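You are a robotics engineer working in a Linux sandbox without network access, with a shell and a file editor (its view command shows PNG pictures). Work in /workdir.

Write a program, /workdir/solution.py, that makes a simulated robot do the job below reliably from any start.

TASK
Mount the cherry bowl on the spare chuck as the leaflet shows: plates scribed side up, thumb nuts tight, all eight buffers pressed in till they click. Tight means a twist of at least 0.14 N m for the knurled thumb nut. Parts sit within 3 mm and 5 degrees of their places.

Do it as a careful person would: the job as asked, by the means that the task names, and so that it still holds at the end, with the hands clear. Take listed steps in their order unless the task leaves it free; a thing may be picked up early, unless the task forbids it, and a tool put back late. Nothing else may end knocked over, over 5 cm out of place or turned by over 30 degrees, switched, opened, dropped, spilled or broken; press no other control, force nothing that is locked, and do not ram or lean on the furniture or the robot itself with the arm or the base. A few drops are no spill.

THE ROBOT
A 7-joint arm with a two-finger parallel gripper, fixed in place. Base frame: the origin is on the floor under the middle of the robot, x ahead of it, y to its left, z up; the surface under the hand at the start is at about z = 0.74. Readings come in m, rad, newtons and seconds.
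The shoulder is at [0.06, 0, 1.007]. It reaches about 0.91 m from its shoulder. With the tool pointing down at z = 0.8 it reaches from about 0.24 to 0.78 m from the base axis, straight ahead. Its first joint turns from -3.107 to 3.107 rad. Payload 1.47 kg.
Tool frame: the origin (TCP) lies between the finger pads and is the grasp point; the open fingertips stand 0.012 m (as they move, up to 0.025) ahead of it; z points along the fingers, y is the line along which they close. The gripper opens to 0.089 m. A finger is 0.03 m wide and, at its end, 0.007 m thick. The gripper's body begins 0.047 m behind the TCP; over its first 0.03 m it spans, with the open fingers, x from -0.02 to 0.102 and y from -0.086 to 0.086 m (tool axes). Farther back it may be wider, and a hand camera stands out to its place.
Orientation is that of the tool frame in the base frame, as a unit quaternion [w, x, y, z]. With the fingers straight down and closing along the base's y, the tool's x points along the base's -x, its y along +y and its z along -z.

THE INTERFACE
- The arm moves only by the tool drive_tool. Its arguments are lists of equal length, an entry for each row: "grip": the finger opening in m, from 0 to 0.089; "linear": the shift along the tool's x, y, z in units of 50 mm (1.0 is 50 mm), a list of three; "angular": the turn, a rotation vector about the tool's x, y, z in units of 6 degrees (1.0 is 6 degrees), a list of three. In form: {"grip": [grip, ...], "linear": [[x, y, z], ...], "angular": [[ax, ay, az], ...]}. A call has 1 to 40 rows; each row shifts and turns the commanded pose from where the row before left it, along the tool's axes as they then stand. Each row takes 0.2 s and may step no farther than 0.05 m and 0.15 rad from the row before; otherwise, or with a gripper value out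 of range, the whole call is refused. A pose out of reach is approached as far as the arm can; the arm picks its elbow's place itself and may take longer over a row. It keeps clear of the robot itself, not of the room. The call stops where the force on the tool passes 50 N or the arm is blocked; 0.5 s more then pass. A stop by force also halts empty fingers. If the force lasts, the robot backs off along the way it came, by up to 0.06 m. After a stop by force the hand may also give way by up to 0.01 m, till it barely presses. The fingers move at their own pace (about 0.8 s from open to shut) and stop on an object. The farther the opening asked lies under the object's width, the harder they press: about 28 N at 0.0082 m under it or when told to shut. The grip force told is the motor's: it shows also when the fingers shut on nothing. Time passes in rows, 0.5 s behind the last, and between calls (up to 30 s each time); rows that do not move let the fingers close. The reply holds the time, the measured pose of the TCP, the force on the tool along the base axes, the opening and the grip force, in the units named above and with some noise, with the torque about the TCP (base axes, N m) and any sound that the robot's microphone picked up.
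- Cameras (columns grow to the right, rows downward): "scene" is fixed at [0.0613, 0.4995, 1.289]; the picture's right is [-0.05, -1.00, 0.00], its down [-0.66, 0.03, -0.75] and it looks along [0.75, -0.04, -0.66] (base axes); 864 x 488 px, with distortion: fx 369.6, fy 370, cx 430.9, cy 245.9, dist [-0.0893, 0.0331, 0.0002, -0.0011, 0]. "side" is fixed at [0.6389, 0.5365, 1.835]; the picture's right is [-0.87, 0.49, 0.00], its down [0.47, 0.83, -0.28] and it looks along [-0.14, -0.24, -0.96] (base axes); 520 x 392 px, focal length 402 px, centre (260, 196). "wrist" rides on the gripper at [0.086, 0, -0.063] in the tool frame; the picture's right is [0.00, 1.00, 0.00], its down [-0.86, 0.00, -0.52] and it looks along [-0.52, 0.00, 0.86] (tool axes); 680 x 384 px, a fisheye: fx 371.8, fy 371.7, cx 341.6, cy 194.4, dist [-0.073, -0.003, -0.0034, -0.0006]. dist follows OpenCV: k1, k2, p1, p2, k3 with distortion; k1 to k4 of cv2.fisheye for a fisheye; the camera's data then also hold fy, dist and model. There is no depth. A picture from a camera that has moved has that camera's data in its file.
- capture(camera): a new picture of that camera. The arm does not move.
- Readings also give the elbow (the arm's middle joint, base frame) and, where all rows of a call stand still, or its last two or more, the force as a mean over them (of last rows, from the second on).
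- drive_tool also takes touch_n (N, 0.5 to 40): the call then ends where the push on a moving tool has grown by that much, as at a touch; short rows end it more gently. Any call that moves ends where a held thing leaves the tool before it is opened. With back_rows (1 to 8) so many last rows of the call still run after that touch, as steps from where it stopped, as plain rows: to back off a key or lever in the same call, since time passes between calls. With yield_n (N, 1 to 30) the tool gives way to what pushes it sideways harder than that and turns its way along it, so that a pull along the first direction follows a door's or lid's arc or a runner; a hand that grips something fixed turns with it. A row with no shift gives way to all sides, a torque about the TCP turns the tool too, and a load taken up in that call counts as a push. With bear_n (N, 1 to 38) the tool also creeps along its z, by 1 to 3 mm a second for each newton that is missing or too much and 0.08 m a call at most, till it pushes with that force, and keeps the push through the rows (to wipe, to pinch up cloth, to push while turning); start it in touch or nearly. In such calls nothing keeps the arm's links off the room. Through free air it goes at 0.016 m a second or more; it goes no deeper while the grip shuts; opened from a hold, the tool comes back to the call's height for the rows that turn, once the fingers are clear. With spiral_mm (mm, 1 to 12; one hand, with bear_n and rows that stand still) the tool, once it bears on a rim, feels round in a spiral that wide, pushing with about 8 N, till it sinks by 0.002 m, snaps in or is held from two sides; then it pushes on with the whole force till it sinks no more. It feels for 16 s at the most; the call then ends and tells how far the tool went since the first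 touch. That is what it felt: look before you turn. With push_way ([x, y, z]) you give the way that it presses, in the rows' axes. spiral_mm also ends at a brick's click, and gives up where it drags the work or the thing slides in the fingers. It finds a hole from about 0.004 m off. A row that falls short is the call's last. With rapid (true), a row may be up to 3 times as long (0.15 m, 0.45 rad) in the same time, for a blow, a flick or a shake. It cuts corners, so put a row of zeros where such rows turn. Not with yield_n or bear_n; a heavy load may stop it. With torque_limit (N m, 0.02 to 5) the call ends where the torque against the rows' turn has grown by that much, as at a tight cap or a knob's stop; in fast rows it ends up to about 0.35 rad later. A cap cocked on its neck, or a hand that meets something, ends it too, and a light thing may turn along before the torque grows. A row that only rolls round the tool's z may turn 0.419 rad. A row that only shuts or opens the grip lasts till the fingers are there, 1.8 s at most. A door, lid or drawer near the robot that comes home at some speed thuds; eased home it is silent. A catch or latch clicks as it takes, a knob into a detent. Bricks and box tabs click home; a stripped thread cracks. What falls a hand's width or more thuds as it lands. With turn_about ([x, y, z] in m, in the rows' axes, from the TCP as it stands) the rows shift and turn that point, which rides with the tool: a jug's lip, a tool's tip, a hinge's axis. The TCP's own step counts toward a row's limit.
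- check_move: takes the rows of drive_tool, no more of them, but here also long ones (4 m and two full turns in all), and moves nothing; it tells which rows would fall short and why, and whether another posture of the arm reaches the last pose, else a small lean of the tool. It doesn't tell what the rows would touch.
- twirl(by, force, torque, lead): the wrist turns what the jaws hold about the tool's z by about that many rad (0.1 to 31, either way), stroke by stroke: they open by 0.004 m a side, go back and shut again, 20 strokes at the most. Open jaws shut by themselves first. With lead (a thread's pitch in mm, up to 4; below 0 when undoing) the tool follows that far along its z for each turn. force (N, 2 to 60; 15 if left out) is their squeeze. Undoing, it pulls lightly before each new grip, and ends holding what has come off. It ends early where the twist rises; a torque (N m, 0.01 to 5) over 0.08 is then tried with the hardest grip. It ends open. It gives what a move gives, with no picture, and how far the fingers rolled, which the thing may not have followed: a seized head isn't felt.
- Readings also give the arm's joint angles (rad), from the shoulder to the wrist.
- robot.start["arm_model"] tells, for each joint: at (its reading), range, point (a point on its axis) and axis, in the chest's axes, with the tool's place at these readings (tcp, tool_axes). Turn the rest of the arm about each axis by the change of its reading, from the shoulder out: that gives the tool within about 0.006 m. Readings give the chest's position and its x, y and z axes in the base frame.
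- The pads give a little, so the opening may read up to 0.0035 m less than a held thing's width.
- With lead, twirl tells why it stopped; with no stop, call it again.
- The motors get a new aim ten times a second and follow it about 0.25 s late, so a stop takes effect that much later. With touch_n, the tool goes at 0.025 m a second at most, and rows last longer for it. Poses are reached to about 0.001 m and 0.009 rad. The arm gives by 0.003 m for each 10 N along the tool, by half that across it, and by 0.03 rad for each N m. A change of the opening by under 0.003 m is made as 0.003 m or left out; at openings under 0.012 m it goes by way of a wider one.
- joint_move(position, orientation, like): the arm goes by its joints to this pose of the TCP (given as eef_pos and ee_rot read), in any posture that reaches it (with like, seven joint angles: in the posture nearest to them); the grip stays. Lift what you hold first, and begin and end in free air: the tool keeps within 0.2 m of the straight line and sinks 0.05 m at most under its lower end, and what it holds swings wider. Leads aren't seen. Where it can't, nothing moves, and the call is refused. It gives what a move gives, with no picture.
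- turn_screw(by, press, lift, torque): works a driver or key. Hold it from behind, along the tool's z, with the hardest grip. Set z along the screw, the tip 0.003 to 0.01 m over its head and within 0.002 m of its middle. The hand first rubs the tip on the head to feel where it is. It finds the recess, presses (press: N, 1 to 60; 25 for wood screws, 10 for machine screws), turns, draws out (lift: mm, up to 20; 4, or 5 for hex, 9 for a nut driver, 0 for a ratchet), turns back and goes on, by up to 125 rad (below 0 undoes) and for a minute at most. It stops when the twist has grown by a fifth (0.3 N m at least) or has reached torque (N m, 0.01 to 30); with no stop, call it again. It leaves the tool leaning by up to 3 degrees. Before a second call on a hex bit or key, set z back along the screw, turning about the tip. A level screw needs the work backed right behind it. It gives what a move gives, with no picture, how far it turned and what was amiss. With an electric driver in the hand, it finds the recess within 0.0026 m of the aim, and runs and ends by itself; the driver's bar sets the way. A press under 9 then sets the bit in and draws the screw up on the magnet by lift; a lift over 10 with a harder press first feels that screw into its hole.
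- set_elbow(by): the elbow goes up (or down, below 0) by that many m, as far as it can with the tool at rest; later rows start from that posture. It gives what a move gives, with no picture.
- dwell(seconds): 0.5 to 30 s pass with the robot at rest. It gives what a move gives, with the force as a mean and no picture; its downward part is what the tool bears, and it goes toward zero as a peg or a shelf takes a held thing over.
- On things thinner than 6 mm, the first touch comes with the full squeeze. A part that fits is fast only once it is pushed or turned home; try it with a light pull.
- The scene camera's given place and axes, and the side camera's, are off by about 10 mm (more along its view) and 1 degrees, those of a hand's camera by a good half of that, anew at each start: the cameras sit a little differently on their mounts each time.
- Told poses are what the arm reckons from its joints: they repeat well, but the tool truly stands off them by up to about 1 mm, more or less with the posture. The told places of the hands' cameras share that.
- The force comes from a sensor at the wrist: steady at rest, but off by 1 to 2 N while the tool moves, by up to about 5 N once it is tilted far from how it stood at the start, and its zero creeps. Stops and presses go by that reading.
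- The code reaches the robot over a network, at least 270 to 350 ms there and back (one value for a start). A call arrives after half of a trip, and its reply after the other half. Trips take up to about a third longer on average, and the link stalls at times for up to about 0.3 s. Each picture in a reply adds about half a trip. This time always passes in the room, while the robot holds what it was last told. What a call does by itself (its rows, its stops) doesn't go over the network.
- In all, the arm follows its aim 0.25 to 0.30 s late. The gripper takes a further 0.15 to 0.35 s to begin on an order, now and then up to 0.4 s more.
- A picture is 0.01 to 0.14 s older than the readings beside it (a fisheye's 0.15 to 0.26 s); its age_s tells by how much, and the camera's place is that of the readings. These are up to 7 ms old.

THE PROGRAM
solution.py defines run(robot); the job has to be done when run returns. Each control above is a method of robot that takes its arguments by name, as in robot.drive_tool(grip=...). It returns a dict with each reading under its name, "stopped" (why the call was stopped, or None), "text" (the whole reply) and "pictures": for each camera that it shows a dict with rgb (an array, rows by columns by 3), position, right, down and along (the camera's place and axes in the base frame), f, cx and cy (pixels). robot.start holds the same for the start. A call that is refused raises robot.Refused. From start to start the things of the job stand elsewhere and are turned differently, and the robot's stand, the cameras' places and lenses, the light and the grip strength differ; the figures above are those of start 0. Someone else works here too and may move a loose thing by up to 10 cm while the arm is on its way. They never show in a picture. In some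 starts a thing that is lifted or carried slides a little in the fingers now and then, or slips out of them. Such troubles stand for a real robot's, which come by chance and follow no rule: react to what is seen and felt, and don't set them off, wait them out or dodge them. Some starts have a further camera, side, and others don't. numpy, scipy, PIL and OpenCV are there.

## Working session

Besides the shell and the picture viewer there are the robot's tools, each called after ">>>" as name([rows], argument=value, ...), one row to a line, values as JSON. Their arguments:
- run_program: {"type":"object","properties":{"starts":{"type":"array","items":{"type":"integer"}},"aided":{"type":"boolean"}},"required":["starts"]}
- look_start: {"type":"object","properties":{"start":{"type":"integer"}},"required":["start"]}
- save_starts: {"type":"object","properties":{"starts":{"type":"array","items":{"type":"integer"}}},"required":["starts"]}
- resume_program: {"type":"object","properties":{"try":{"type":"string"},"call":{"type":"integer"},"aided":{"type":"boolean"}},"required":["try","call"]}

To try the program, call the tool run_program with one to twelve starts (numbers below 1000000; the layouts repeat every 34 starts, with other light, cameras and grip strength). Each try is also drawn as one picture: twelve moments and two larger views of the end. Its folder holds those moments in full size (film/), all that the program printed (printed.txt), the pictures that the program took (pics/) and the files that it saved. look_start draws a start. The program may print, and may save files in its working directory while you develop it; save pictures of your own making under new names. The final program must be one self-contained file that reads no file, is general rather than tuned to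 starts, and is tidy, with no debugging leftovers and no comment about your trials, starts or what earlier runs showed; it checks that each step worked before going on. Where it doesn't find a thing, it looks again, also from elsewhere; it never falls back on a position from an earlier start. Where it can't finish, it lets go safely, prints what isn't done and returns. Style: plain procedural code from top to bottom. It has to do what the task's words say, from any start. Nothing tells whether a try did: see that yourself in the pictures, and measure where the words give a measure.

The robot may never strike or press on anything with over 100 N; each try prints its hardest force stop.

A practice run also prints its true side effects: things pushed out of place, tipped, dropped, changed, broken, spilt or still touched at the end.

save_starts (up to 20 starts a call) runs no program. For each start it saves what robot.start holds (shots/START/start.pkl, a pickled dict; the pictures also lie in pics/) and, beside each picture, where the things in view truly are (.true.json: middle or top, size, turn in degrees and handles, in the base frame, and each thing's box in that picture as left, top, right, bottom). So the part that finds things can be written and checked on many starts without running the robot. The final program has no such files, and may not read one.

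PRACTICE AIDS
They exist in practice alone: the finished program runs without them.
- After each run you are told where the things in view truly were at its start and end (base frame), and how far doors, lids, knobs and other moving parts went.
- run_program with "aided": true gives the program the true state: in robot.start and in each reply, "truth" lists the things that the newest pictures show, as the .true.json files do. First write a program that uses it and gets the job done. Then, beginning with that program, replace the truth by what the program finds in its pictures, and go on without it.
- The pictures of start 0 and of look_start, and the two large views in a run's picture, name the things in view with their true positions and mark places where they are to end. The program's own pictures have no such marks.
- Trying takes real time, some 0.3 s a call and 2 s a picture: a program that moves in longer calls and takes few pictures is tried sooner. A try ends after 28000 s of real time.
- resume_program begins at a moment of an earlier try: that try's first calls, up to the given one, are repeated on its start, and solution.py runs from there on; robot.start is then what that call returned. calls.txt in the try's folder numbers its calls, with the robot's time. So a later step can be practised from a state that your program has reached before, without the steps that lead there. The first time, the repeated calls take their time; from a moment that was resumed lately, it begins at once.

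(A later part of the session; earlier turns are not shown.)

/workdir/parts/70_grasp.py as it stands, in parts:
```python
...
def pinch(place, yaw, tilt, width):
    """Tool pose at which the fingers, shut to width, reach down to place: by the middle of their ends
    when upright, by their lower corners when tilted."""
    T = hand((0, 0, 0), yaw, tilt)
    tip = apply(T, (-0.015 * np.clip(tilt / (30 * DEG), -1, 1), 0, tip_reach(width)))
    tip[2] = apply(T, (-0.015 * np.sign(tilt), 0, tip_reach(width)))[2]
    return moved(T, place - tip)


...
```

```bash
cd /workdir; for r in 37 39 40 68 77 88 93 95; do echo "== $r"; grep -E "testdrop .*\[|SETBACK|LOCATE|NO WAY|NOTE (drag|nut|press)" runs/033_start$r/log.txt | grep -v "SETBACK testdrop" | awk '{ $1=""; print }' | sed -e 's/NOTE //' -e 's/SETBACK //' -e 's/LOCATE /L /' -e 's/the fingers //' | python3 -c "
import sys,re
o=[]
for l in sys.stdin:
    l=re.sub(r'(\d\.\d\d)\d+',r'\1',l.strip())
    if ' L ' in l: l=re.sub(r'\[.*, (.*)\]',r'z\1',l)
    o.append(l[:60])
print(' | '.join(o)[:1900])"; done
```

```text
== 37
#51 L plug 0.10 90 z0.75 90.0 | #62 L plug 0.15 90 z0.75 90.0 | #76 the buffer is not where it was | #87 L buffer 0.00 0 z0.75 0.0 | #114 testdrop buffer [0.14, -0.08, 0.02] | #116 the buffer slipped out of the fingers | #155 drag plate [-0.03, -0.05, 0.0] [0.21, 0.26, -0.93] | #171 L plate 0.84 0 z0.74 0.0 | #173 drag plate [-0.04, -0.03, 0.0] [0.06, 0.33, -0.93] | #189 L plate 0.83 0 z0.74 0.0 | #198 testdrop plate [0.05, 0.11, 0.09] | #200 the plate slipped out of the fingers | #213 L plate 0.86 None z0.75 16.33 | #221 testdrop plate [0.02, 0.18, 0.03] | #223 the plate slipped out of the fingers | #238 L plate 0.81 0 z0.74 0.0 | #263 L nut 0.63 0 z0.74 0.0 | #275 testdrop nut lowering [-0.00, 0.03, 0.09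] | #277 the nut slipped out of the fingers | #289 L nut 0.30 None z0.83 0.99 | #298 L nut 0.31 None z0.83 1.64 | #316 L nut 0.62 0 z0.74 0.0 | #363 the nut slipped out of the fingers | #375 L nut 0.68 0 z0.74 0.0 | #436 L buffer 0.61 90 z0.74 90.0 | #446 testdrop buffer [0.06, -0.04, 0.10] | #448 the buffer slipped out of the fingers | #461 L buffer 0.26 None z0.82 92.69 | #471 L buffer 0.59 90 z0.74 90.0 | #501 L buffer 0.26 None z0.82 89.83 | #520 L buffer 0.63 90 z0.74 90.0 | #555 the buffer slipped out of the fingers | #572 L buffer 0.56 90 z0.74 90.0 | #738 L plug 0.02 90 z0.75 90.0 | #751 L plug 0.04 90 z0.75 90.0 | #761 L plug 0.45 0 z0.79 0.0 | #770 testdrop plug [0.01, -0.01, 0.16] | #772 the plug slipped out of the fingers | #784 L plug 0.04 90 z0.75 90.0 | #798 L plug 0.2 90 z0.75 90.0 | #803 did not shut on the plug | #817 L plug 0.11 90 z0.75 90.0 | #830 L plug 0.04 90 z0.75 90.0 | #848 L plug 0.11 90 z0.75 90.0 | #867 L plug 0.09 90 z0.75 90.0 | #886 L plug 0.36 90 z0.75 90.0 | #894 L plug 0.39 90 z0.75 90.0 | #894 NO WAY None | #894 L plug 0 None False False | #905 L plug 0.04 90 z0.75 90.0 | #917 L plug 0.10 90 z0.75 90.0 | #930 L plug 0.08 180 z0.75
== 39
#99 testdrop plate [0.05, 0.04, 0.10] | #101 the plate slipped out of the fingers | #115 L plate 0.09 None z0.77 115.82 | #127 L plate 0.06 None z0.78 147.67 | #139 L plate 0.06 None z0.78 100.42 | #152 L plate 0.13 None z0.77 88.50 | #162 L plate 0.05 None z0.77 100.23 | #177 L plate 0.04 None z0.76 95.70 | #190 L plate 0.18 None z0.76 88.40 | #201 L plate 0.29 None z0.77 88.88 | #217 L plate 0.02 None z0.77 100.42 | #233 L plate 0.15 None z0.78 88.68 | #249 L plate 0.79 0 z0.74 0.0 | #285 L plate 0.23 None z0.77 89.69 | #298 L plate 0.04 None z0.77 91.57 | #311 L plate 0.13 None z0.77 112.96 | #322 L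 plate 0.11 None z0.77 96.33 | #332 L plate 0.03 None z0.76 105.25 | #347 L plate 0.0 None z0.79 103.62 | #358 L plate 0.19 None z0.77 92.12 | #374 L plate 0.24 None z0.77 108.58 | #391 L plate 0.03 None z0.78 108.95 | #402 L plate 0.02 None z0.79 86.44 | #415 L plate 0.04 None z0.76 105.78 | #446 L plate 0.24 None z0.76 89.64 | #458 L plate 0.13 None z0.78 97.41 | #470 L plate 0.04 None z0.78 91.47 | #483 L plate 0.05 None z0.79 131.86 | #499 L plate 0.05 None z0.77 85.75 | #512 L plate 0.17 None z0.77 89.46 | #524 L plate 0.03 None z0.76 88.86 | #540 L plate 0.02 None z0.77 98.12 | #555 L plate 0.04 None z0.79 115.60 | #570 L plate 0.06 None z0.76 146.18 | #580 L plate 0.20 None z0.76 89.05 | #590 L plate 0.10 None z0.77 93.88 | #609 L plate 0.05 None z0.75 173.30 | #620 L plate 0.28 None z0.77 88.17 | #632 L plate 0.04 None z0.78 120.09 | #643 L plate 0.18 None z0.77 92.70 | #656 L plate 0.15 None z0.77 89.94 | #667 L plate 0.02 None z0.76 101.34 | #677 L plate 0.02 None z0.77 110.51 | #692 L plate 0.06 None z0.78 90.46 | #704 L plate 0.20 None z0.76 91.29 | #723 L plate 0.04 None z0.75 154.14 | #737 L plate 0.15 None z0.77 106.27 | #750 L plate 0.21 None z0.77 100.60 | #760 L plate 0.11 None z0.77 108.49 | #770 L plate 0.02 None z0.77 92.75 | #782 L plate 0.05 None z
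== 40
#47 testdrop plug [-0.03, 0.18, 0.07] | #49 the plug slipped out of the fingers | #170 testdrop nut [0.09, 0.0, 0.09] | #172 the nut slipped out of the fingers | #185 L nut 0.62 180 z0.74 180.0 | #193 L nut 0.64 180 z0.74 180.0 | #211 L nut 0.58 180 z0.74 180.0 | #230 testdrop nut [0.08, 0.06, 0.09] | #232 the nut slipped out of the fingers | #244 L nut 0.33 90 z0.75 90.0 | #252 L nut 0.33 90 z0.75 90.0 | #273 L nut 0.59 90 z0.75 90.0 | #332 L nut 0.60 90 z0.75 90.0 | #349 L nut 0.65 0 z0.74 0.0 | #378 L nut 0.63 0 z0.74 0.0 | #409 testdrop buffer lowering [0.02, -0.06, 0.09] | #411 the buffer slipped out of the fingers | #423 L buffer 0.26 None z0.83 0.76 | #433 L buffer 0.26 None z0.83 0.68 | #451 L buffer 0.38 180 z0.75 180.0 | #503 testdrop buffer [0.00, -0.15, 0.03] | #505 the buffer slipped out of the fingers | #519 L buffer 0.56 90 z0.74 90.0 | #644 the buffer slipped out of the fingers | #659 L buffer 0.55 90 z0.74 90.0 | #726 L buffer 0.57 90 z0.74 90.0 | #779 L plug 0.40 0 z0.79 0.0 | #807 testdrop bowl [-0.00, -0.10, 0.15] | #809 the bowl slipped out of the fingers | #821 L bowl 0.45 180 z0.74 180.0 | #830 L bowl 0.45 180 z0.74 180.0 | #849 L bowl 0.73 0 z0.79 0.0
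== 68
#59 testdrop buffer [-0.12, -0.04, 0.02] | #61 the buffer slipped out of the fingers | #74 testdrop plate [-0.06, 0.02, 0.10] | #76 the plate slipped out of the fingers | #92 L plate 0.89 None z0.75 165.22 | #105 L buffer 0.43 90 z0.74 90.0 | #115 L plate 0.93 None z0.75 165.43 | #133 L plate 0.92 180 z0.74 180.0 | #140 testdrop plate [-0.18, 0.18, 0.07] | #142 the plate slipped out of the fingers | #154 L plate 0.86 0 z0.74 0.0 | #204 drag plate [-0.01, -0.05, 0.0] [0.38, 0.42, -0.81] | #218 L plate 0.72 0 z0.74 0.0 | #257 testdrop nut [0.01, 0.14, 0.02] | #259 the nut slipped out of the fingers | #271 L nut 0.57 0 z0.74 0.0 | #430 testdrop buffer [0.02, -0.16, 0.05] | #432 the buffer slipped out of the fingers | #446 L buffer 0.60 90 z0.74 90.0 | #665 testdrop plug [-0.01, -0.05, 0.16] | #667 the plug slipped out of the fingers | #678 L plug 0.13 180 z0.75 180.0 | #690 L plug 0.12 None z0.83 90.16 | #702 L plug 0.13 90 z0.75 90.0 | #716 L plug 0.08 180 z0.75 180.0 | #729 L plug 0.11 None z0.84 69.22 | #743 L plug 0.13 90 z0.75 90.0 | #758 L plug 0.13 90 z0.75 90.0 | #776 L plug 0.08 180 z0.75 180.0 | #790 L plug 0.11 None z0.84 69.32 | #803 L plug 0.08 180 z0.75 180.0
== 77
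#48 the plug slipped out of the fingers | #61 L plug 0.57 90 z0.75 90.0 | #83 testdrop buffer [-0.14, -0.14, 0.03] | #85 the buffer slipped out of the fingers | #116 testdrop plate [0.00, 0.11, 0.09] | #118 the plate slipped out of the fingers | #133 L plate 0.80 0 z0.74 0.0 | #135 drag plate [0.01, 0.05, 0.0] [0.0, -0.0, -1.0] | #149 L plate 0.85 0 z0.74 0.0 | #158 testdrop plate [0.03, 0.08, 0.09] | #160 the plate slipped out of the fingers | #174 L plate 0.85 0 z0.74 0.0 | #194 drag plate [-0.05, -0.02, 0.0] [0.0, -0.0, -1.0] | #208 L plate 0.77 0 z0.74 0.0 | #266 L nut 0.28 0 z0.74 0.0 | #352 L buffer 0.59 90 z0.74 90.0 | #361 testdrop buffer [-0.04, -0.07, 0.11] | #363 the buffer slipped out of the fingers | #377 L buffer 0.30 None z0.83 1.31 | #388 L buffer 0.30 None z0.83 0.66 | #405 L buffer 0.39 180 z0.75 180.0 | #425 the buffer slipped out of the fingers | #439 L buffer 0.55 180 z0.75 180.0 | #448 L buffer 0.55 180 z0.75 180.0 | #467 L buffer 0.57 90 z0.74 90.0 | #557 the buffer slipped out of the fingers | #569 L buffer 0.58 90 z0.74 90.0 | #685 L buffer 0.55 90 z0.74 90.0 | #741 L plug 0.01 90 z0.75 90.0 | #751 L plug 0.57 90 z0.75 90.0 | #769 L plug 0.57 90 z0.75 90.0 | #787 L plug 0.44 0 z0.79 0.0 | #796 the plug slipped out of the fingers | #811 L plug 0.32 90 z0.75 90.0 | #821 L plug 0.30 90 z0.75 90.0 | #821 NO WAY None | #830 L plug 0.29 90 z0.75 90.0 | #830 NO WAY None | #830 L plug 0 None False False | #842 L plug 0.47 90 z0.75 90.0 | #852 L plug 0.50 90 z0.75 90.0 | #871 L plug 0.55 90 z0.75 90.0 | #891 L plug 0.44 0 z0.79 0.0
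== 88
#47 L plug 0.04 180 z0.75 180.0 | #60 L plug 0.03 0 z0.79 0.0 | #74 drag plate [-0.04, 0.03, 0.0] [0.0, -0.0, -1.0] | #101 L plate 0.81 0 z0.74 0.0 | #110 testdrop plate [-0.03, 0.03, 0.10] | #112 the plate slipped out of the fingers | #125 L plate 0.79 None z0.75 14.18 | #133 L plate 0.81 None z0.75 13.95 | #154 L plate 0.83 0 z0.74 0.0 | #212 testdrop plate [0.03, 0.17, 0.03] | #214 the plate slipped out of the fingers | #228 L plate 0.71 0 z0.74 0.0 | #270 testdrop nut lowering [0.00, 0.03, 0.09] | #272 the nut slipped out of the fingers | #285 L nut 0.30 None z0.83 4.05 | #294 L nut 0.30 None z0.83 2.95 | #313 L nut 0.63 0 z0.74 0.0 | #363 testdrop nut [0.07, 0.12, 0.04] | #365 the nut slipped out of the fingers | #377 L nut 0.58 0 z0.74 0.0 | #437 L buffer 0.53 90 z0.74 90.0 | #580 testdrop buffer [-0.10, -0.12, 0.02] | #582 the buffer slipped out of the fingers | #595 L buffer 0.57 90 z0.74 90.0 | #605 testdrop buffer [-0.16, -0.29, 0.02] | #607 the buffer slipped out of the fingers | #620 L buffer 0.56 90 z0.74 90.0 | #709 L plug 0.00 90 z0.75 90.0 | #718 testdrop plug [-0.10, -0.08, 0.07] | #720 the plug slipped out of the fingers | #733 L plug 0.41 0 z0.79 0.0 | #761 testdrop bowl [0.00, -0.07, 0.17] | #763 the bowl slipped out of the fingers | #779 L bowl 0.46 180 z0.74 180.0 | #789 L bowl 0.46 180 z0.74 180.0 | #808 L bowl 0.73 0 z0.79 0.0
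== 93
#47 testdrop buffer [-0.05, -0.16, 0.03] | #49 the buffer slipped out of the fingers | #62 testdrop buffer [-0.03, 0.17, 0.02] | #64 the buffer slipped out of the fingers | #90 testdrop plate [0.10, 0.13, 0.02] | #92 the plate slipped out of the fingers | #107 L plate 0.80 0 z0.74 0.0 | #134 testdrop plate [-0.07, -0.07, 0.06] | #136 the plate slipped out of the fingers | #148 L plate 0.85 None z0.74 5.14 | #148 NO WAY buffer | #169 L plate 0.80 None z0.74 4.99 | #169 drag plate [-0.04, -0.03, 0.0] [0.0, -0.0, -1.0] | #217 L plate 0.80 0 z0.74 0.0 | #220 drag plate [-0.06, 0.0, 0.0] [0.0, -0.0, -1.0] | #236 L plate 0.80 0 z0.74 0.0 | #281 testdrop nut [-0.03, 0.08, 0.09] | #283 the nut slipped out of the fingers | #297 L nut 0.56 180 z0.74 180.0 | #303 testdrop nut [-0.07, 0.23, 0.03] | #305 the nut slipped out of the fingers | #318 L nut 0.63 0 z0.74 0.0 | #387 L buffer 0.56 90 z0.74 90.0 | #410 L buffer 0.58 90 z0.74 90.0 | #653 L plug 0.00 180 z0.75 180.0 | #667 testdrop plug lowering [0.00, 0.00, 0.12] | #669 the plug slipped out of the fingers | #686 L plug 0.00 180 z0.75 180.0 | #700 L plug 0.04 90 z0.75 90.0 | #713 L plug 0.00 90 z0.75 90.0 | #724 L plug 0.09 None z0.82 39.96 | #724 L plug 0 None False False | #739 L plug 0.13 90 z0.75 90.0 | #753 L plug 0.00 180 z0.75 180.0 | #765 L plug 0.14 90 z0.75 90.0 | #778 L plug 0.21 90 z0.75 90.0 | #790 L plug 0.24 90 z0.75 90.0 | #795 did not shut on the plug | #805 L plug 0.22 90 z0.75 90.0 | #810 did not shut on the plug | #823 L plug 0.24 90 z0.75 90.0 | #828 did not shut on the plug | #840 L plug 0.23 90 z0.75 90.0 | #846 did not shut on the plug | #857 L plug 0.22 90 z0.75 90.0 | #863 did not shut on the plug | #874 L plug 0.22 90 z0.75 90.0 | #879 did not shut on the plug | #889 L plug 0.22 90 z0.75 90.0 | #894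 did not shut on the plug | #905 L plug 0.22 90 z0.75 90.0 | #910 did not shut on the plug | #922 L pl
== 95
#42 the nut is not where it was | #53 L nut 0.01 180 z0.74 180.0 | #139 testdrop plate lowering [-0.05, -0.0, 0.09] | #141 the plate slipped out of the fingers | #155 L plate 0.66 None z0.81 0.41 | #165 testdrop plate [-0.02, 0.36, 0.02] | #167 the plate slipped out of the fingers | #180 L plate 0.79 0 z0.74 0.0 | #208 L nut 0.61 0 z0.74 0.0 | #323 testdrop buffer [-0.01, -0.22, 0.03] | #325 the buffer slipped out of the fingers | #339 L buffer 0.55 180 z0.75 180.0 | #349 L buffer 0.54 180 z0.75 180.0 | #368 L buffer 0.53 90 z0.74 90.0 | #378 testdrop buffer [-0.03, 0.08, 0.11] | #380 the buffer slipped out of the fingers | #395 L buffer 0.62 90 z0.74 90.0 | #679 testdrop bowl [-0.01, -0.12, 0.16] | #681 the bowl slipped out of the fingers | #693 L bowl 0.63 None z0.76 139.41 | #701 L bowl 0.66 None z0.76 139.08 | #706 did not shut on the bowl | #716 L bowl 0.70 None z0.76 139.53 | #734 L bowl 0.63 0 z0.79 0.0
```

```bash
cd /workdir; ls; wc -l parts/*; cat build.sh; ls runs 2>/dev/null | tail; cat S; cat LL
```

```text
L
LL
S
build.sh
dev
parts
pics
runs
shots
solution.py
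start0
tmp
tools.py
   91 parts/10_base.py
   57 parts/15_parts.py
   48 parts/20_arm.py
   98 parts/25_clear.py
   81 parts/30_cam.py
  146 parts/35_fit.py
  190 parts/40_move.py
  138 parts/50_find.py
  145 parts/55_locate.py
  272 parts/60_survey.py
  170 parts/70_grasp.py
  244 parts/80_handle.py
  143 parts/90_job.py
 1823 total
#!/bin/bash
# build.sh [experiment]: joins the parts into solution.py; without an experiment the log lines are left out
cd /workdir
if [ -n "$1" ]; then cat parts/*.py dev/hooks.py $1 > solution.py; else cat parts/*.py | grep -v -E '^ *(LOG|CHECK)\(' | sed -e 's/except Setback as setback:/except Setback:/' > solution.py; fi
python3 -c "import ast;ast.parse(open('solution.py').read())"
031_start59
032_start61
033_start37
033_start39
033_start40
033_start68
033_start77
033_start88
033_start93
033_start95
#!/usr/bin/env python3
import sys,glob,re,os
pats=sys.argv[1:] or [sorted(glob.glob('/workdir/runs/*'))[-1].split('/')[-1][:3]]
ds=[d for d in sorted(glob.glob('/workdir/runs/*')) if any((p.split('-')[0]<=os.path.basename(d)[:3]<=p.split('-')[-1]) for p in pats)]
for d in ds:
    if not os.path.exists(d+'/log.txt'): print(d,'no log'); continue
    L=open(d+'/log.txt').read().split('\n'); out=[]; n={'direct':0,'aside':0,'spiral':0}; sn=0
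    for l in L:
        w=l.split()
        if len(w)<3: continue
        h=w[1]; nums=[float(x) for x in re.findall(r'-?\d+\.?\d*(?:e-\d+)?',' '.join(w[3:]))] if w[2] in('grip','seated','hover') else []
        if w[2]=='snap': sn=w[3]
        if w[2]=='PART': n[w[-1]]=n.get(w[-1],0)+1
        if w[2]=='spiral': n['spiral']+=1
        if w[2]=='counts':
            if re.findall(r'\d+',' '.join(w[3:]))!=['4','4','8','1','1']: out.append(' '.join(w[2:]))
        if w[2] in('SETBACK','NO','NOTE'): out.append(h+' v%s '%sn+' '.join(w[3 if w[2]!='NO' else 2:])[:90])
        if w[2]=='grip' and nums[-1]>0.35 and (max(map(abs,nums[:3]))>2.5 or max(map(abs,nums[3:6]))>3): out.append(h+' v%s grip %s %s'%(sn,w[3],[round(x,1) for x in nums]))
        if w[2]=='seated' and (nums[-1]<0.4 or max(map(abs,nums[:3]))>3): out.append(h+' v%s seated %s %s'%(sn,w[3],[round(x,1) for x in nums]))
        if 'heard' in l and 'snap' not in l.split('heard')[1][:12]: out.append(h+' '+l[l.index('heard'):][:40])
        if 'passed its limit' in l or 'blocked' in l or 'out of reach' in l: out.append(h+' v%s '%sn+l[l.index("['") if "['" in l else l.index('["') if '["' in l else 0:][:90]) if w[2]!='SETBACK' else 0
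        if 'Error' in l or 'Failed' in l and 'raise' not in l: out.append(l[:150])
    last=[l for l in L if re.match(r'\d+ #',l)][-1].split()
    print(os.path.basename(d),last[0],last[1],n,open(d+'/printed.txt').read().strip().split('\n')[-1][:80] if os.path.exists(d+'/printed.txt') else '')
    m=int(os.environ.get('N',8))
    for o in out[:m]: print('     ',o)
    if len(out)>m: print('      ... %d more'%(len(out)-m))
#!/bin/bash
# LL run from to
d=$(ls -d /workdir/runs/$1* | head -1)
sed -e 's/; the commanded pose[^]]*//' -e 's/ M \[[^]]*\]//' -e 's/: the force on the tool changed by as much as was asked/ TOUCH/' -e "s/, 'push_way': \[[^]]*\]//" -e 's/  */ /g' $d/log.txt | { [ -n "$Q" ] && cat || sed -e 's/ q \[[^]]*\]//'; } | awk -v a=$2 -v b=$3 '{split($2,n,"#"); if (n[2]>=a && n[2]<=b) print}' | grep -v CHECKP | cut -c1-${W:-200}
```

```bash
cd /workdir; cat parts/10_base.py parts/15_parts.py parts/30_cam.py parts/35_fit.py
```

```text
"""Mounts the cherry bowl on the spare chuck: plates, thumb nuts, buffers, plug, bowl."""
from contextlib import suppress

import cv2
import numpy as np
from scipy.optimize import least_squares
from scipy.spatial.transform import Rotation

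MM = 0.001
DEG = np.pi / 180
UP = np.array([0.0, 0.0, 1.0])
BENCH = 0.74
OPEN = 0.089

state = {}


class Failed(Exception):
    """A step cannot be done."""


class Setback(Exception):
    """Something went amiss that another try may put right."""


# ---------------------------------------------------------------- poses

def pose(place=(0, 0, 0), turn=(0, 0, 0)):
    T = np.eye(4)
    T[:3, :3] = Rotation.from_rotvec(turn).as_matrix()
    T[:3, 3] = place
    return T


def flat(x, y, z, yaw=0.0):
    return pose((x, y, z), (0, 0, yaw))


def hand(place, yaw, tilt=0.0):
    """Tool pose with the camera's side toward yaw; a tilt above 0 lifts that side."""
    return flat(*place, yaw) @ pose(turn=(0, -tilt, 0)) @ pose(turn=(np.pi, 0, 0))


def moved(T, shift):
    T = T.copy()
    T[:3, 3] += shift
    return T


def apply(T, points):
    """Points given in the frame T, or in each of many frames, in the frame that T is given in."""
    return np.asarray(points) @ T[..., :3, :3].swapaxes(-1, -2) + (T[:3, 3] if T.ndim == 2 else T[:, None, :3, 3])


def inverse(T):
    return np.linalg.inv(T)


def turn_of(T):
    return Rotation.from_matrix(T[:3, :3]).as_rotvec()


def yaw_of(T):
    return np.arctan2(T[1, 0], T[0, 0])


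def way(yaw):
    return np.array([np.cos(yaw), np.sin(yaw), 0.0])


def wrap(angle, period=2 * np.pi):
    return (angle + period / 2) % period - period / 2


def apart(a, b):
    return float(np.hypot(a[0] - b[0], a[1] - b[1]))


def between(A, B, share):
    T = A @ pose(turn=share * turn_of(inverse(A) @ B))
    T[:3, 3] = A[:3, 3] + share * (B[:3, 3] - A[:3, 3])
    return T


def grid(xs, ys, zs):
    return np.stack(np.meshgrid(xs, ys, zs), -1).reshape(-1, 3).astype(float)


def rings(profile, count):
    """Points on circles round the z axis, given by their radii and heights."""
    return np.array([r * way(a) + z * UP for r, z in profile for a in np.arange(count) * 2 * np.pi / count])


# ---------------------------------------------------------------- the parts' measures
# Frames, z up as mounted. Chuck: on its axis, level with the jaws' tops. Plate: under the middle of
# its arcs, x toward the outer arc. Buffer: at its shoulder. Leaflet: at its foot, x toward its back.
# The others: under their middles.

JAW_HEIGHT = 0.066
PLATE_INNER, PLATE_OUTER, PLATE_THICK = 0.028, 0.084, 0.012
STUD_RADIUS, DOWEL_RADIUS, BUFFER_RADIUS = 0.04, 0.06, 0.074
STUD_HEIGHT, PIN_LENGTH, BORE_FLOOR = 0.021, 0.009, -0.022
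NUT_PITCH, NUT_TORQUE = 1.0, 0.22
LEAFLET_LEAN, LEAFLET_HALF, LEAFLET_LENGTH = 32 * DEG, 0.217, 0.3
BOWL_RIM, BOWL_WALL, BOWL_HEIGHT = 0.064, 0.006, 0.058
RACK_SIZE = (0.045, 0.095, 0.018)
COUNTS = {"plate": 4, "nut": 4, "buffer": 8, "plug": 1, "bowl": 1}
SIZES = {"plate": 0.035, "nut": 0.015, "buffer": 0.012, "plug": 0.02, "bowl": 0.06}
WIDTHS = {"plate": 0.0604, "nut": 0.022, "buffer": 0.018, "plug": 0.028, "bowl": 0.044}
COLOURS = {"plate": "pale", "nut": "brass", "buffer": "orange", "plug": "wood", "bowl": "cherry"}
TINTS = {"plate": (0.3, 0), "nut": (0.2, -0.7), "buffer": (1.3, -0.4), "plug": (0.5, -0.33), "bowl": (0.75, -0.3)}
LOOKALIKES = {"plate": ("chuck",), "nut": ("plug",), "buffer": ("bowl",), "plug": ("rack", "nut", "bowl"), "bowl": ()}
LEAST_SCORE = {"plate": 0.55, "nut": 0.48, "buffer": 0.45, "plug": 0.42, "bowl": 0.35}

# Degrees between a part's axis and the vertical when it lies ready to be taken to its seat.
READY = {"plate": 0, "nut": 0, "buffer": 90, "plug": 0, "bowl": 0}
FLIP = pose((0, 0, PLATE_THICK), (np.pi, 0, 0))

# Radius and height of the rings that make up each round part's outside.
PROFILES = {
    "nut": [(0.008, 0), (0.0108, 0.0055), (0.0108, 0.014)],
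    "buffer": [(0.009, 0), (0.009, 0.017), (0.0065, 0.022)],
    "plug": [(0.009, 0), (0.014, 0.0145), (0.014, 0.0697)],
    "bowl": [(BOWL_RIM, 0), (0.022, BOWL_HEIGHT)]
            + [(BOWL_RIM * np.cos(a), 0.0025 + 0.0495 * np.sin(a)) for a in np.arange(0, 71, 10) * DEG],
}


def drum(radius, low, high, at=(0, 0)):
    return "drum", pose((at[0], at[1], (low + high) / 2)), (radius, radius, (high - low) / 2)


SOLIDS = {
    "plate": [("sector", *drum(PLATE_OUTER, 0, PLATE_THICK)[1:])],
    "nut": [drum(0.011, 0.004, 0.014), drum(0.008, 0, 0.004)],
    "buffer": [drum(0.009, 0, 0.022), drum(0.003, -PIN_LENGTH, 0)],
    "plug": [drum(0.014, 0.014, 0.07), drum(0.01, 0, 0.014)],
    "bowl": [drum(BOWL_RIM, 0, 0.024), drum(0.057, 0, 0.035), drum(0.047, 0, 0.043), drum(0.036, 0, 0.047),
             drum(0.022, 0, BOWL_HEIGHT)],
    "chuck": [drum(0.06, -JAW_HEIGHT, -0.057), drum(0.048, -JAW_HEIGHT, -0.006),
              ("box", pose((0, 0, -0.003)), (0.07, 0.016, 0.003)), ("box", pose((0, 0, -0.003)), (0.016, 0.07, 0.003))]
             + [drum(0.003, 0, height, radius * way(k * np.pi / 2)) for k in range(4)
                for radius, height in ((STUD_RADIUS, STUD_HEIGHT), (DOWEL_RADIUS, 0.01))],
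    "rack": [("box", pose((0, 0, 0.009)), (RACK_SIZE[0], RACK_SIZE[1], 0.009))],
    "leaflet": [("box", pose(turn=(0, LEAFLET_LEAN - 4 * DEG, 0)) @ pose((0.08, 0, LEAFLET_LENGTH / 2)),
                 (0.082, LEAFLET_HALF + 0.002, LEAFLET_LENGTH / 2 + 0.003))],
    "column": [drum(0.09, 0, 0.34)],
}


# ---------------------------------------------------------------- the wrist camera

def camera_pose(view, mount=None):
    return view["tool"] @ (state["mount"] if mount is None else mount)


def project(view, points, mount=None):
    """Pixels of points given in the base frame."""
    camera = camera_pose(view, mount)
    X = (points - camera[:3, 3]) @ camera[:3, :3]
    radius = np.hypot(X[..., 0], X[..., 1]) + 1e-12
    angle = np.minimum(np.arctan2(radius, X[..., 2]), 1.4)
    scale = angle * np.polyval([*view["dist"][::-1], 1], angle ** 2) / radius
    return np.stack([view["f"] * X[..., 0] * scale + view["cx"], view["fy"] * X[..., 1] * scale + view["cy"]], -1)


def rays(view, pixels, mount=None):
    """Unit directions, in the base frame, of the sight lines through pixels."""
    xy = (np.asarray(pixels, float) - [view["cx"], view["cy"]]) / [view["f"], view["fy"]]
    bent = np.linalg.norm(xy, axis=-1, keepdims=True) + 1e-12
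    angle = bent
    for _ in range(12):
        angle = bent / np.polyval([*view["dist"][::-1], 1], np.minimum(angle, 1.4) ** 2)
    return np.concatenate([xy / bent * np.sin(angle), np.cos(angle)], -1) @ camera_pose(view, mount)[:3, :3].T


def on_level(view, pixels, z):
    """Where the sight lines through pixels meet the height z."""
    eye, ray = camera_pose(view)[:3, 3], rays(view, pixels)
    return eye + ray * (z - eye[2]) / np.minimum(ray[..., 2:], -0.05)


def sample(image, pixels):
    pixels = np.asarray(pixels, np.float32)
    rows = pixels.reshape(-1, 1, 2) if pixels.ndim == 2 else pixels
    values = cv2.remap(image, rows, None, cv2.INTER_LINEAR)
    return values.reshape(pixels.shape[:-1] + image.shape[2:])


def make_view(picture, tool, gap):
    """A picture with its maps. For telling colours apart: light (log brightness), red and blue (log ratios
    to green), all 0 on the bench. For finding edges: r, g, warm, yellow. Free: where no finger is."""
    view = {key: picture[key] for key in ("rgb", "f", "fy", "cx", "cy", "dist")}
    view["tool"] = tool
    rgb = picture["rgb"].astype(np.float32)
    log = np.log(cv2.GaussianBlur(rgb, (0, 0), 0.7) + 6)
    red, blue = log[..., 0] - log[..., 1], log[..., 2] - log[..., 1]
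    bench = (red < -0.27) & (blue > -0.15) & (rgb[..., 1] > 50)
    rows, columns = np.indices(red.shape)
    if "bench" in state:
        bench[bench] = on_bench(on_level(view, np.stack([columns[bench], rows[bench]], 1), BENCH))
    if bench.sum() > 5000:
        state["bench_colour"] = [np.median(m[bench]) for m in (red, blue, log.mean(2))]
    red0, blue0, light0 = state.get("bench_colour", (-0.4, 0.03, 4.8))
    r, g, b = cv2.split(cv2.GaussianBlur(rgb, (0, 0), 0.7) / np.float32(np.exp(light0)))
    view.update(red=red - red0, blue=blue - blue0, light=log.mean(2) - light0, r=r, g=g, warm=r - g,
                yellow=(r + g) / 2 - b)
    free = np.ones(red.shape, np.uint8)
    for side in (-1, 1):
        finger = grid([-0.019, 0.019], side * (gap / 2 + np.array([0, 0.013])), [-0.04, tip_reach(gap) + 0.002])
        knuckle = grid([-0.019, 0.019], side * (gap / 2 + np.array([0, 0.04])), [-0.04, tip_reach(gap) - 0.04])
        for box in (finger, knuckle):
            cv2.fillConvexPoly(free, cv2.convexHull(project(view, apply(tool, box)).astype(np.int32)), 0)
    free[np.hypot(columns - view["cx"], rows - view["cy"]) > 335] = 0
    free[[0, -1]] = free[:, [0, -1]] = 0
    view["free"] = free.astype(np.float32)
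    return view


def tip_reach(gap):
    """How far the fingertips stand ahead of the TCP at this opening."""
    return np.sqrt(0.055 ** 2 - (gap / 2 - 0.009) ** 2) - 0.0298


def plan_view(view, T, half, step):
    """Pixels of a square patch in the plane of T; rows run along its y, columns along its x."""
    line = np.arange(-half, half + step / 2, step)
    x, y = np.meshgrid(line, line)
    return project(view, apply(T, np.stack([x, y, 0 * x], -1)))


# ---------------------------------------------------------------- fitting outlines to pictures
# An outline is three arrays: points, the edge's direction at each, and the way to its brighter side.

def circle(x, y, z, radius, brighter_outside, start=0.0, end=2 * np.pi, count=20):
    angles = start + (np.arange(count) + 0.5) / count * (end - start)
    out = np.stack([np.cos(angles), np.sin(angles), 0 * angles], 1)
    return np.stack([[x, y, z] + radius * out, np.cross(UP, out), out if brighter_outside else -out])


def line(a, b, brighter, count=10):
    a, b = np.array(a, float), np.array(b, float)
    points = a + np.outer((np.arange(count) + 0.5) / count, b - a)
    return np.stack([points, np.tile((b - a) / np.linalg.norm(b - a), (count, 1)), np.tile(brighter, (count, 1))])


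def placed(T, outline):
    return np.stack([apply(T, outline[0]), outline[1] @ T[:3, :3].T, outline[2] @ T[:3, :3].T])


def silhouette(view, T, profile, count=48):
    """The outline, in its own frame, of a round part as the camera sees it; brighter inside."""
    points = rings(profile, 48)
    sight = apply(T, points) - camera_pose(view)[:3, 3]
    across = np.linalg.svd(sight.mean(0)[None])[2]
    image = sight @ across[1:].T / np.abs(sight @ across[:1].T)
    order = cv2.convexHull((1000 * image).astype(np.float32), returnPoints=False)[:, 0]
    order = np.append(order, order[0])
    length = np.append(0, np.cumsum(np.linalg.norm(np.diff(image[order], axis=0), axis=1)))
    spaced = np.stack([np.interp(np.arange(count) / count * length[-1], length, c) for c in points[order].T], 1)
    along = np.roll(spaced, -1, 0) - np.roll(spaced, 1, 0)
    inward = spaced.mean(0) - spaced
    return np.stack([spaced] + [v / np.linalg.norm(v, axis=1, keepdims=True) for v in (along, inward)])


def chuck_outline(view, T):
    """The jaws against what lies under them: lower edges on the sides that face the camera, else upper ones."""
    edges = []
    for k in range(4):
        jaw = flat(0, 0, 0, k * np.pi / 2)
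        eye = apply(inverse(T @ jaw), camera_pose(view)[:3, 3])
        for a, b, out, count in (((0.07, -0.014), (0.07, 0.014), (1, 0, 0), 8),
                                 ((0.018, -0.013), (0.018, 0.013), (-1, 0, 0), 6),
                                 ((0.022, 0.016), (0.068, 0.016), (0, 1, 0), 12),
                                 ((0.022, -0.016), (0.068, -0.016), (0, -1, 0), 12)):
            z = -0.0063 if np.dot(eye[:2] - a, out[:2]) > 0 else 0
            edges.append(placed(jaw, line((*a, z), (*b, z), out, count)))
    return np.concatenate(edges, 1)


def plate_holes():
    """The holes' middles on a plate's top: for the stud, the dowel and the two buffers."""
    return np.array([STUD_RADIUS * way(0), DOWEL_RADIUS * way(0), BUFFER_RADIUS * way(22.5 * DEG),
                     BUFFER_RADIUS * way(-22.5 * DEG)]) + PLATE_THICK * UP


def plate_outline():
    edges = [circle(0, 0, PLATE_THICK, PLATE_OUTER + 0.0002, False, -43 * DEG, 43 * DEG, 24),
             circle(0, 0, PLATE_THICK, PLATE_INNER - 0.0002, True, -38 * DEG, 38 * DEG, 8)]
    for side in (-45 * DEG, 45 * DEG):
        start = 0.0009 * way(-side) + PLATE_THICK * UP
        edges.append(line(start + 0.03 * way(side), start + 0.08 * way(side), way(-side)))
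    return np.concatenate(edges + [circle(*hole, 0.0035, True, count=16) for hole in plate_holes()], 1)


def rack_outline():
    corners = np.array([(1, 1, 1), (-1, 1, 1), (-1, -1, 1), (1, -1, 1)]) * RACK_SIZE
    edges = [line(a, b, -(a + b) * [1, 1, 0]) for a, b in zip(corners, np.roll(corners, 1, 0))]
    holes = grid([-0.025, 0.025], [-0.075, -0.025, 0.025, 0.075], RACK_SIZE[2:])
    return np.concatenate(edges + [circle(*hole, 0.004, True, count=6) for hole in holes], 1)


def part_outlines(kind, view, T):
    """The outlines, in its own frame, by which a part may be known, each with the map that shows it best."""
    if kind in ("plate", "rack"):
        return [(plate_outline() if kind == "plate" else rack_outline(), "r")]
    if kind == "nut":
        top = [circle(0, 0, 0.014, 0.01068, False, count=24), circle(0, 0, 0.014, 0.003, True)]
        return [(np.concatenate(top, 1), "yellow")]
    pad = [(circle(0, 0, 0.07, 0.014, True, count=32), "g")] if kind == "plug" else []
    return [(silhouette(view, T, PROFILES[kind]), "warm")] + pad


def find_edges(view, outline, image, reach, least, mount=None):
    """For each point of an outline: the pixel of the nearest strong edge, its normal, and whether there is one."""
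    pixels = project(view, outline[0], mount)
    along = project(view, outline[0] + 1e-4 * outline[1], mount) - pixels
    normal = along[:, ::-1] * [1, -1] / (np.linalg.norm(along, axis=1, keepdims=True) + 1e-12)
    normal *= np.sign((normal * (project(view, outline[0] + 1e-4 * outline[2], mount) - pixels)).sum(1))[:, None]
    offsets = np.arange(-reach - 1.5, reach + 1.51, 0.5)
    profile = sample(image, pixels[:, None] + offsets[:, None] * normal[:, None])
    slope, offsets = profile[:, 4:] - profile[:, :-4], offsets[2:-2]
    peak = (slope * np.exp(-0.5 * (offsets / reach) ** 2))[:, 1:-1].argmax(1) + 1
    rows = np.arange(len(peak))
    for _ in range(2):
        peak = np.clip(peak + np.argmax([slope[rows, peak + k] for k in (-1, 0, 1)], 0) - 1, 1, len(offsets) - 2)
    before, top, after = (slope[rows, peak + k] for k in (-1, 0, 1))
    shift = offsets[peak] + 0.25 * np.clip((after - before) / np.maximum(2 * top - before - after, 1e-6), -1, 1)
    found = pixels + shift[:, None] * normal
    in_sight = sample(view["free"], found) > 0.99
    return found, normal, in_sight & (top > least) & (top >= before) & (top >= after), in_sight


def fit(views, model, guess, spread, channel, reaches=(6, 3, 2), least=0.08):
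    """Fits model(values, view) -> (outline, mount) to the views. Returns the values, and the share of
    the outline in sight that an edge confirms."""
    values, guess, spread = np.array(guess, float), np.array(guess, float), np.array(spread, float)
    for reach in reaches:
        edges = []
        for view in views:
            outline, mount = model(values, view)
            edges.append(find_edges(view, outline, view[channel], reach, least, mount))

        def misses(x):
            parts = []
            for view, (found, normal, good, _) in zip(views, edges):
                outline, mount = model(x, view)
                parts.append(((project(view, outline[0], mount) - found) * normal).sum(1)[good])
            return np.concatenate(parts)

        def errors(x):
            return np.append(reach / 5 * np.arcsinh(misses(x) / (reach / 5)), 0.5 * (x - guess) / spread)

        values = least_squares(errors, values, x_scale=spread, max_nfev=15).x
    in_sight = sum(edge[3].sum() for edge in edges)
    total = sum(len(edge[3]) for edge in edges)
    return values, (np.abs(misses(values)) < 0.8).sum() / max(in_sight, 0.4 * total)


def fit_part(view, kind, T, spread, reaches=(6, 3, 2), frame=np.eye(4)):
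    """Refines a part's pose; returns it with a score. Spread tells how far it may be off along and about
    the axes of frame."""
    axes = frame[:3, :3]

    def shifted(x):
        return moved(pose(turn=axes @ x[3:]) @ moved(T, -T[:3, 3]), T[:3, 3] + axes @ x[:3])

    x, score = max((fit([view], lambda x, _: (placed(shifted(x), outline), None), np.zeros(6), np.maximum(spread, 1e-6),
                        channel, reaches) for outline, channel in part_outlines(kind, view, T)), key=lambda one: one[1])
    return shifted(x), score


def fit_resting(view, kind, T, reaches):
    """Refines the pose of a part that rests on something level."""
    return fit_part(view, kind, T, (0.004, 0.004, 0, 0, 0, 0.1 if kind in ("plate", "buffer", "rack") else 0), reaches)
```

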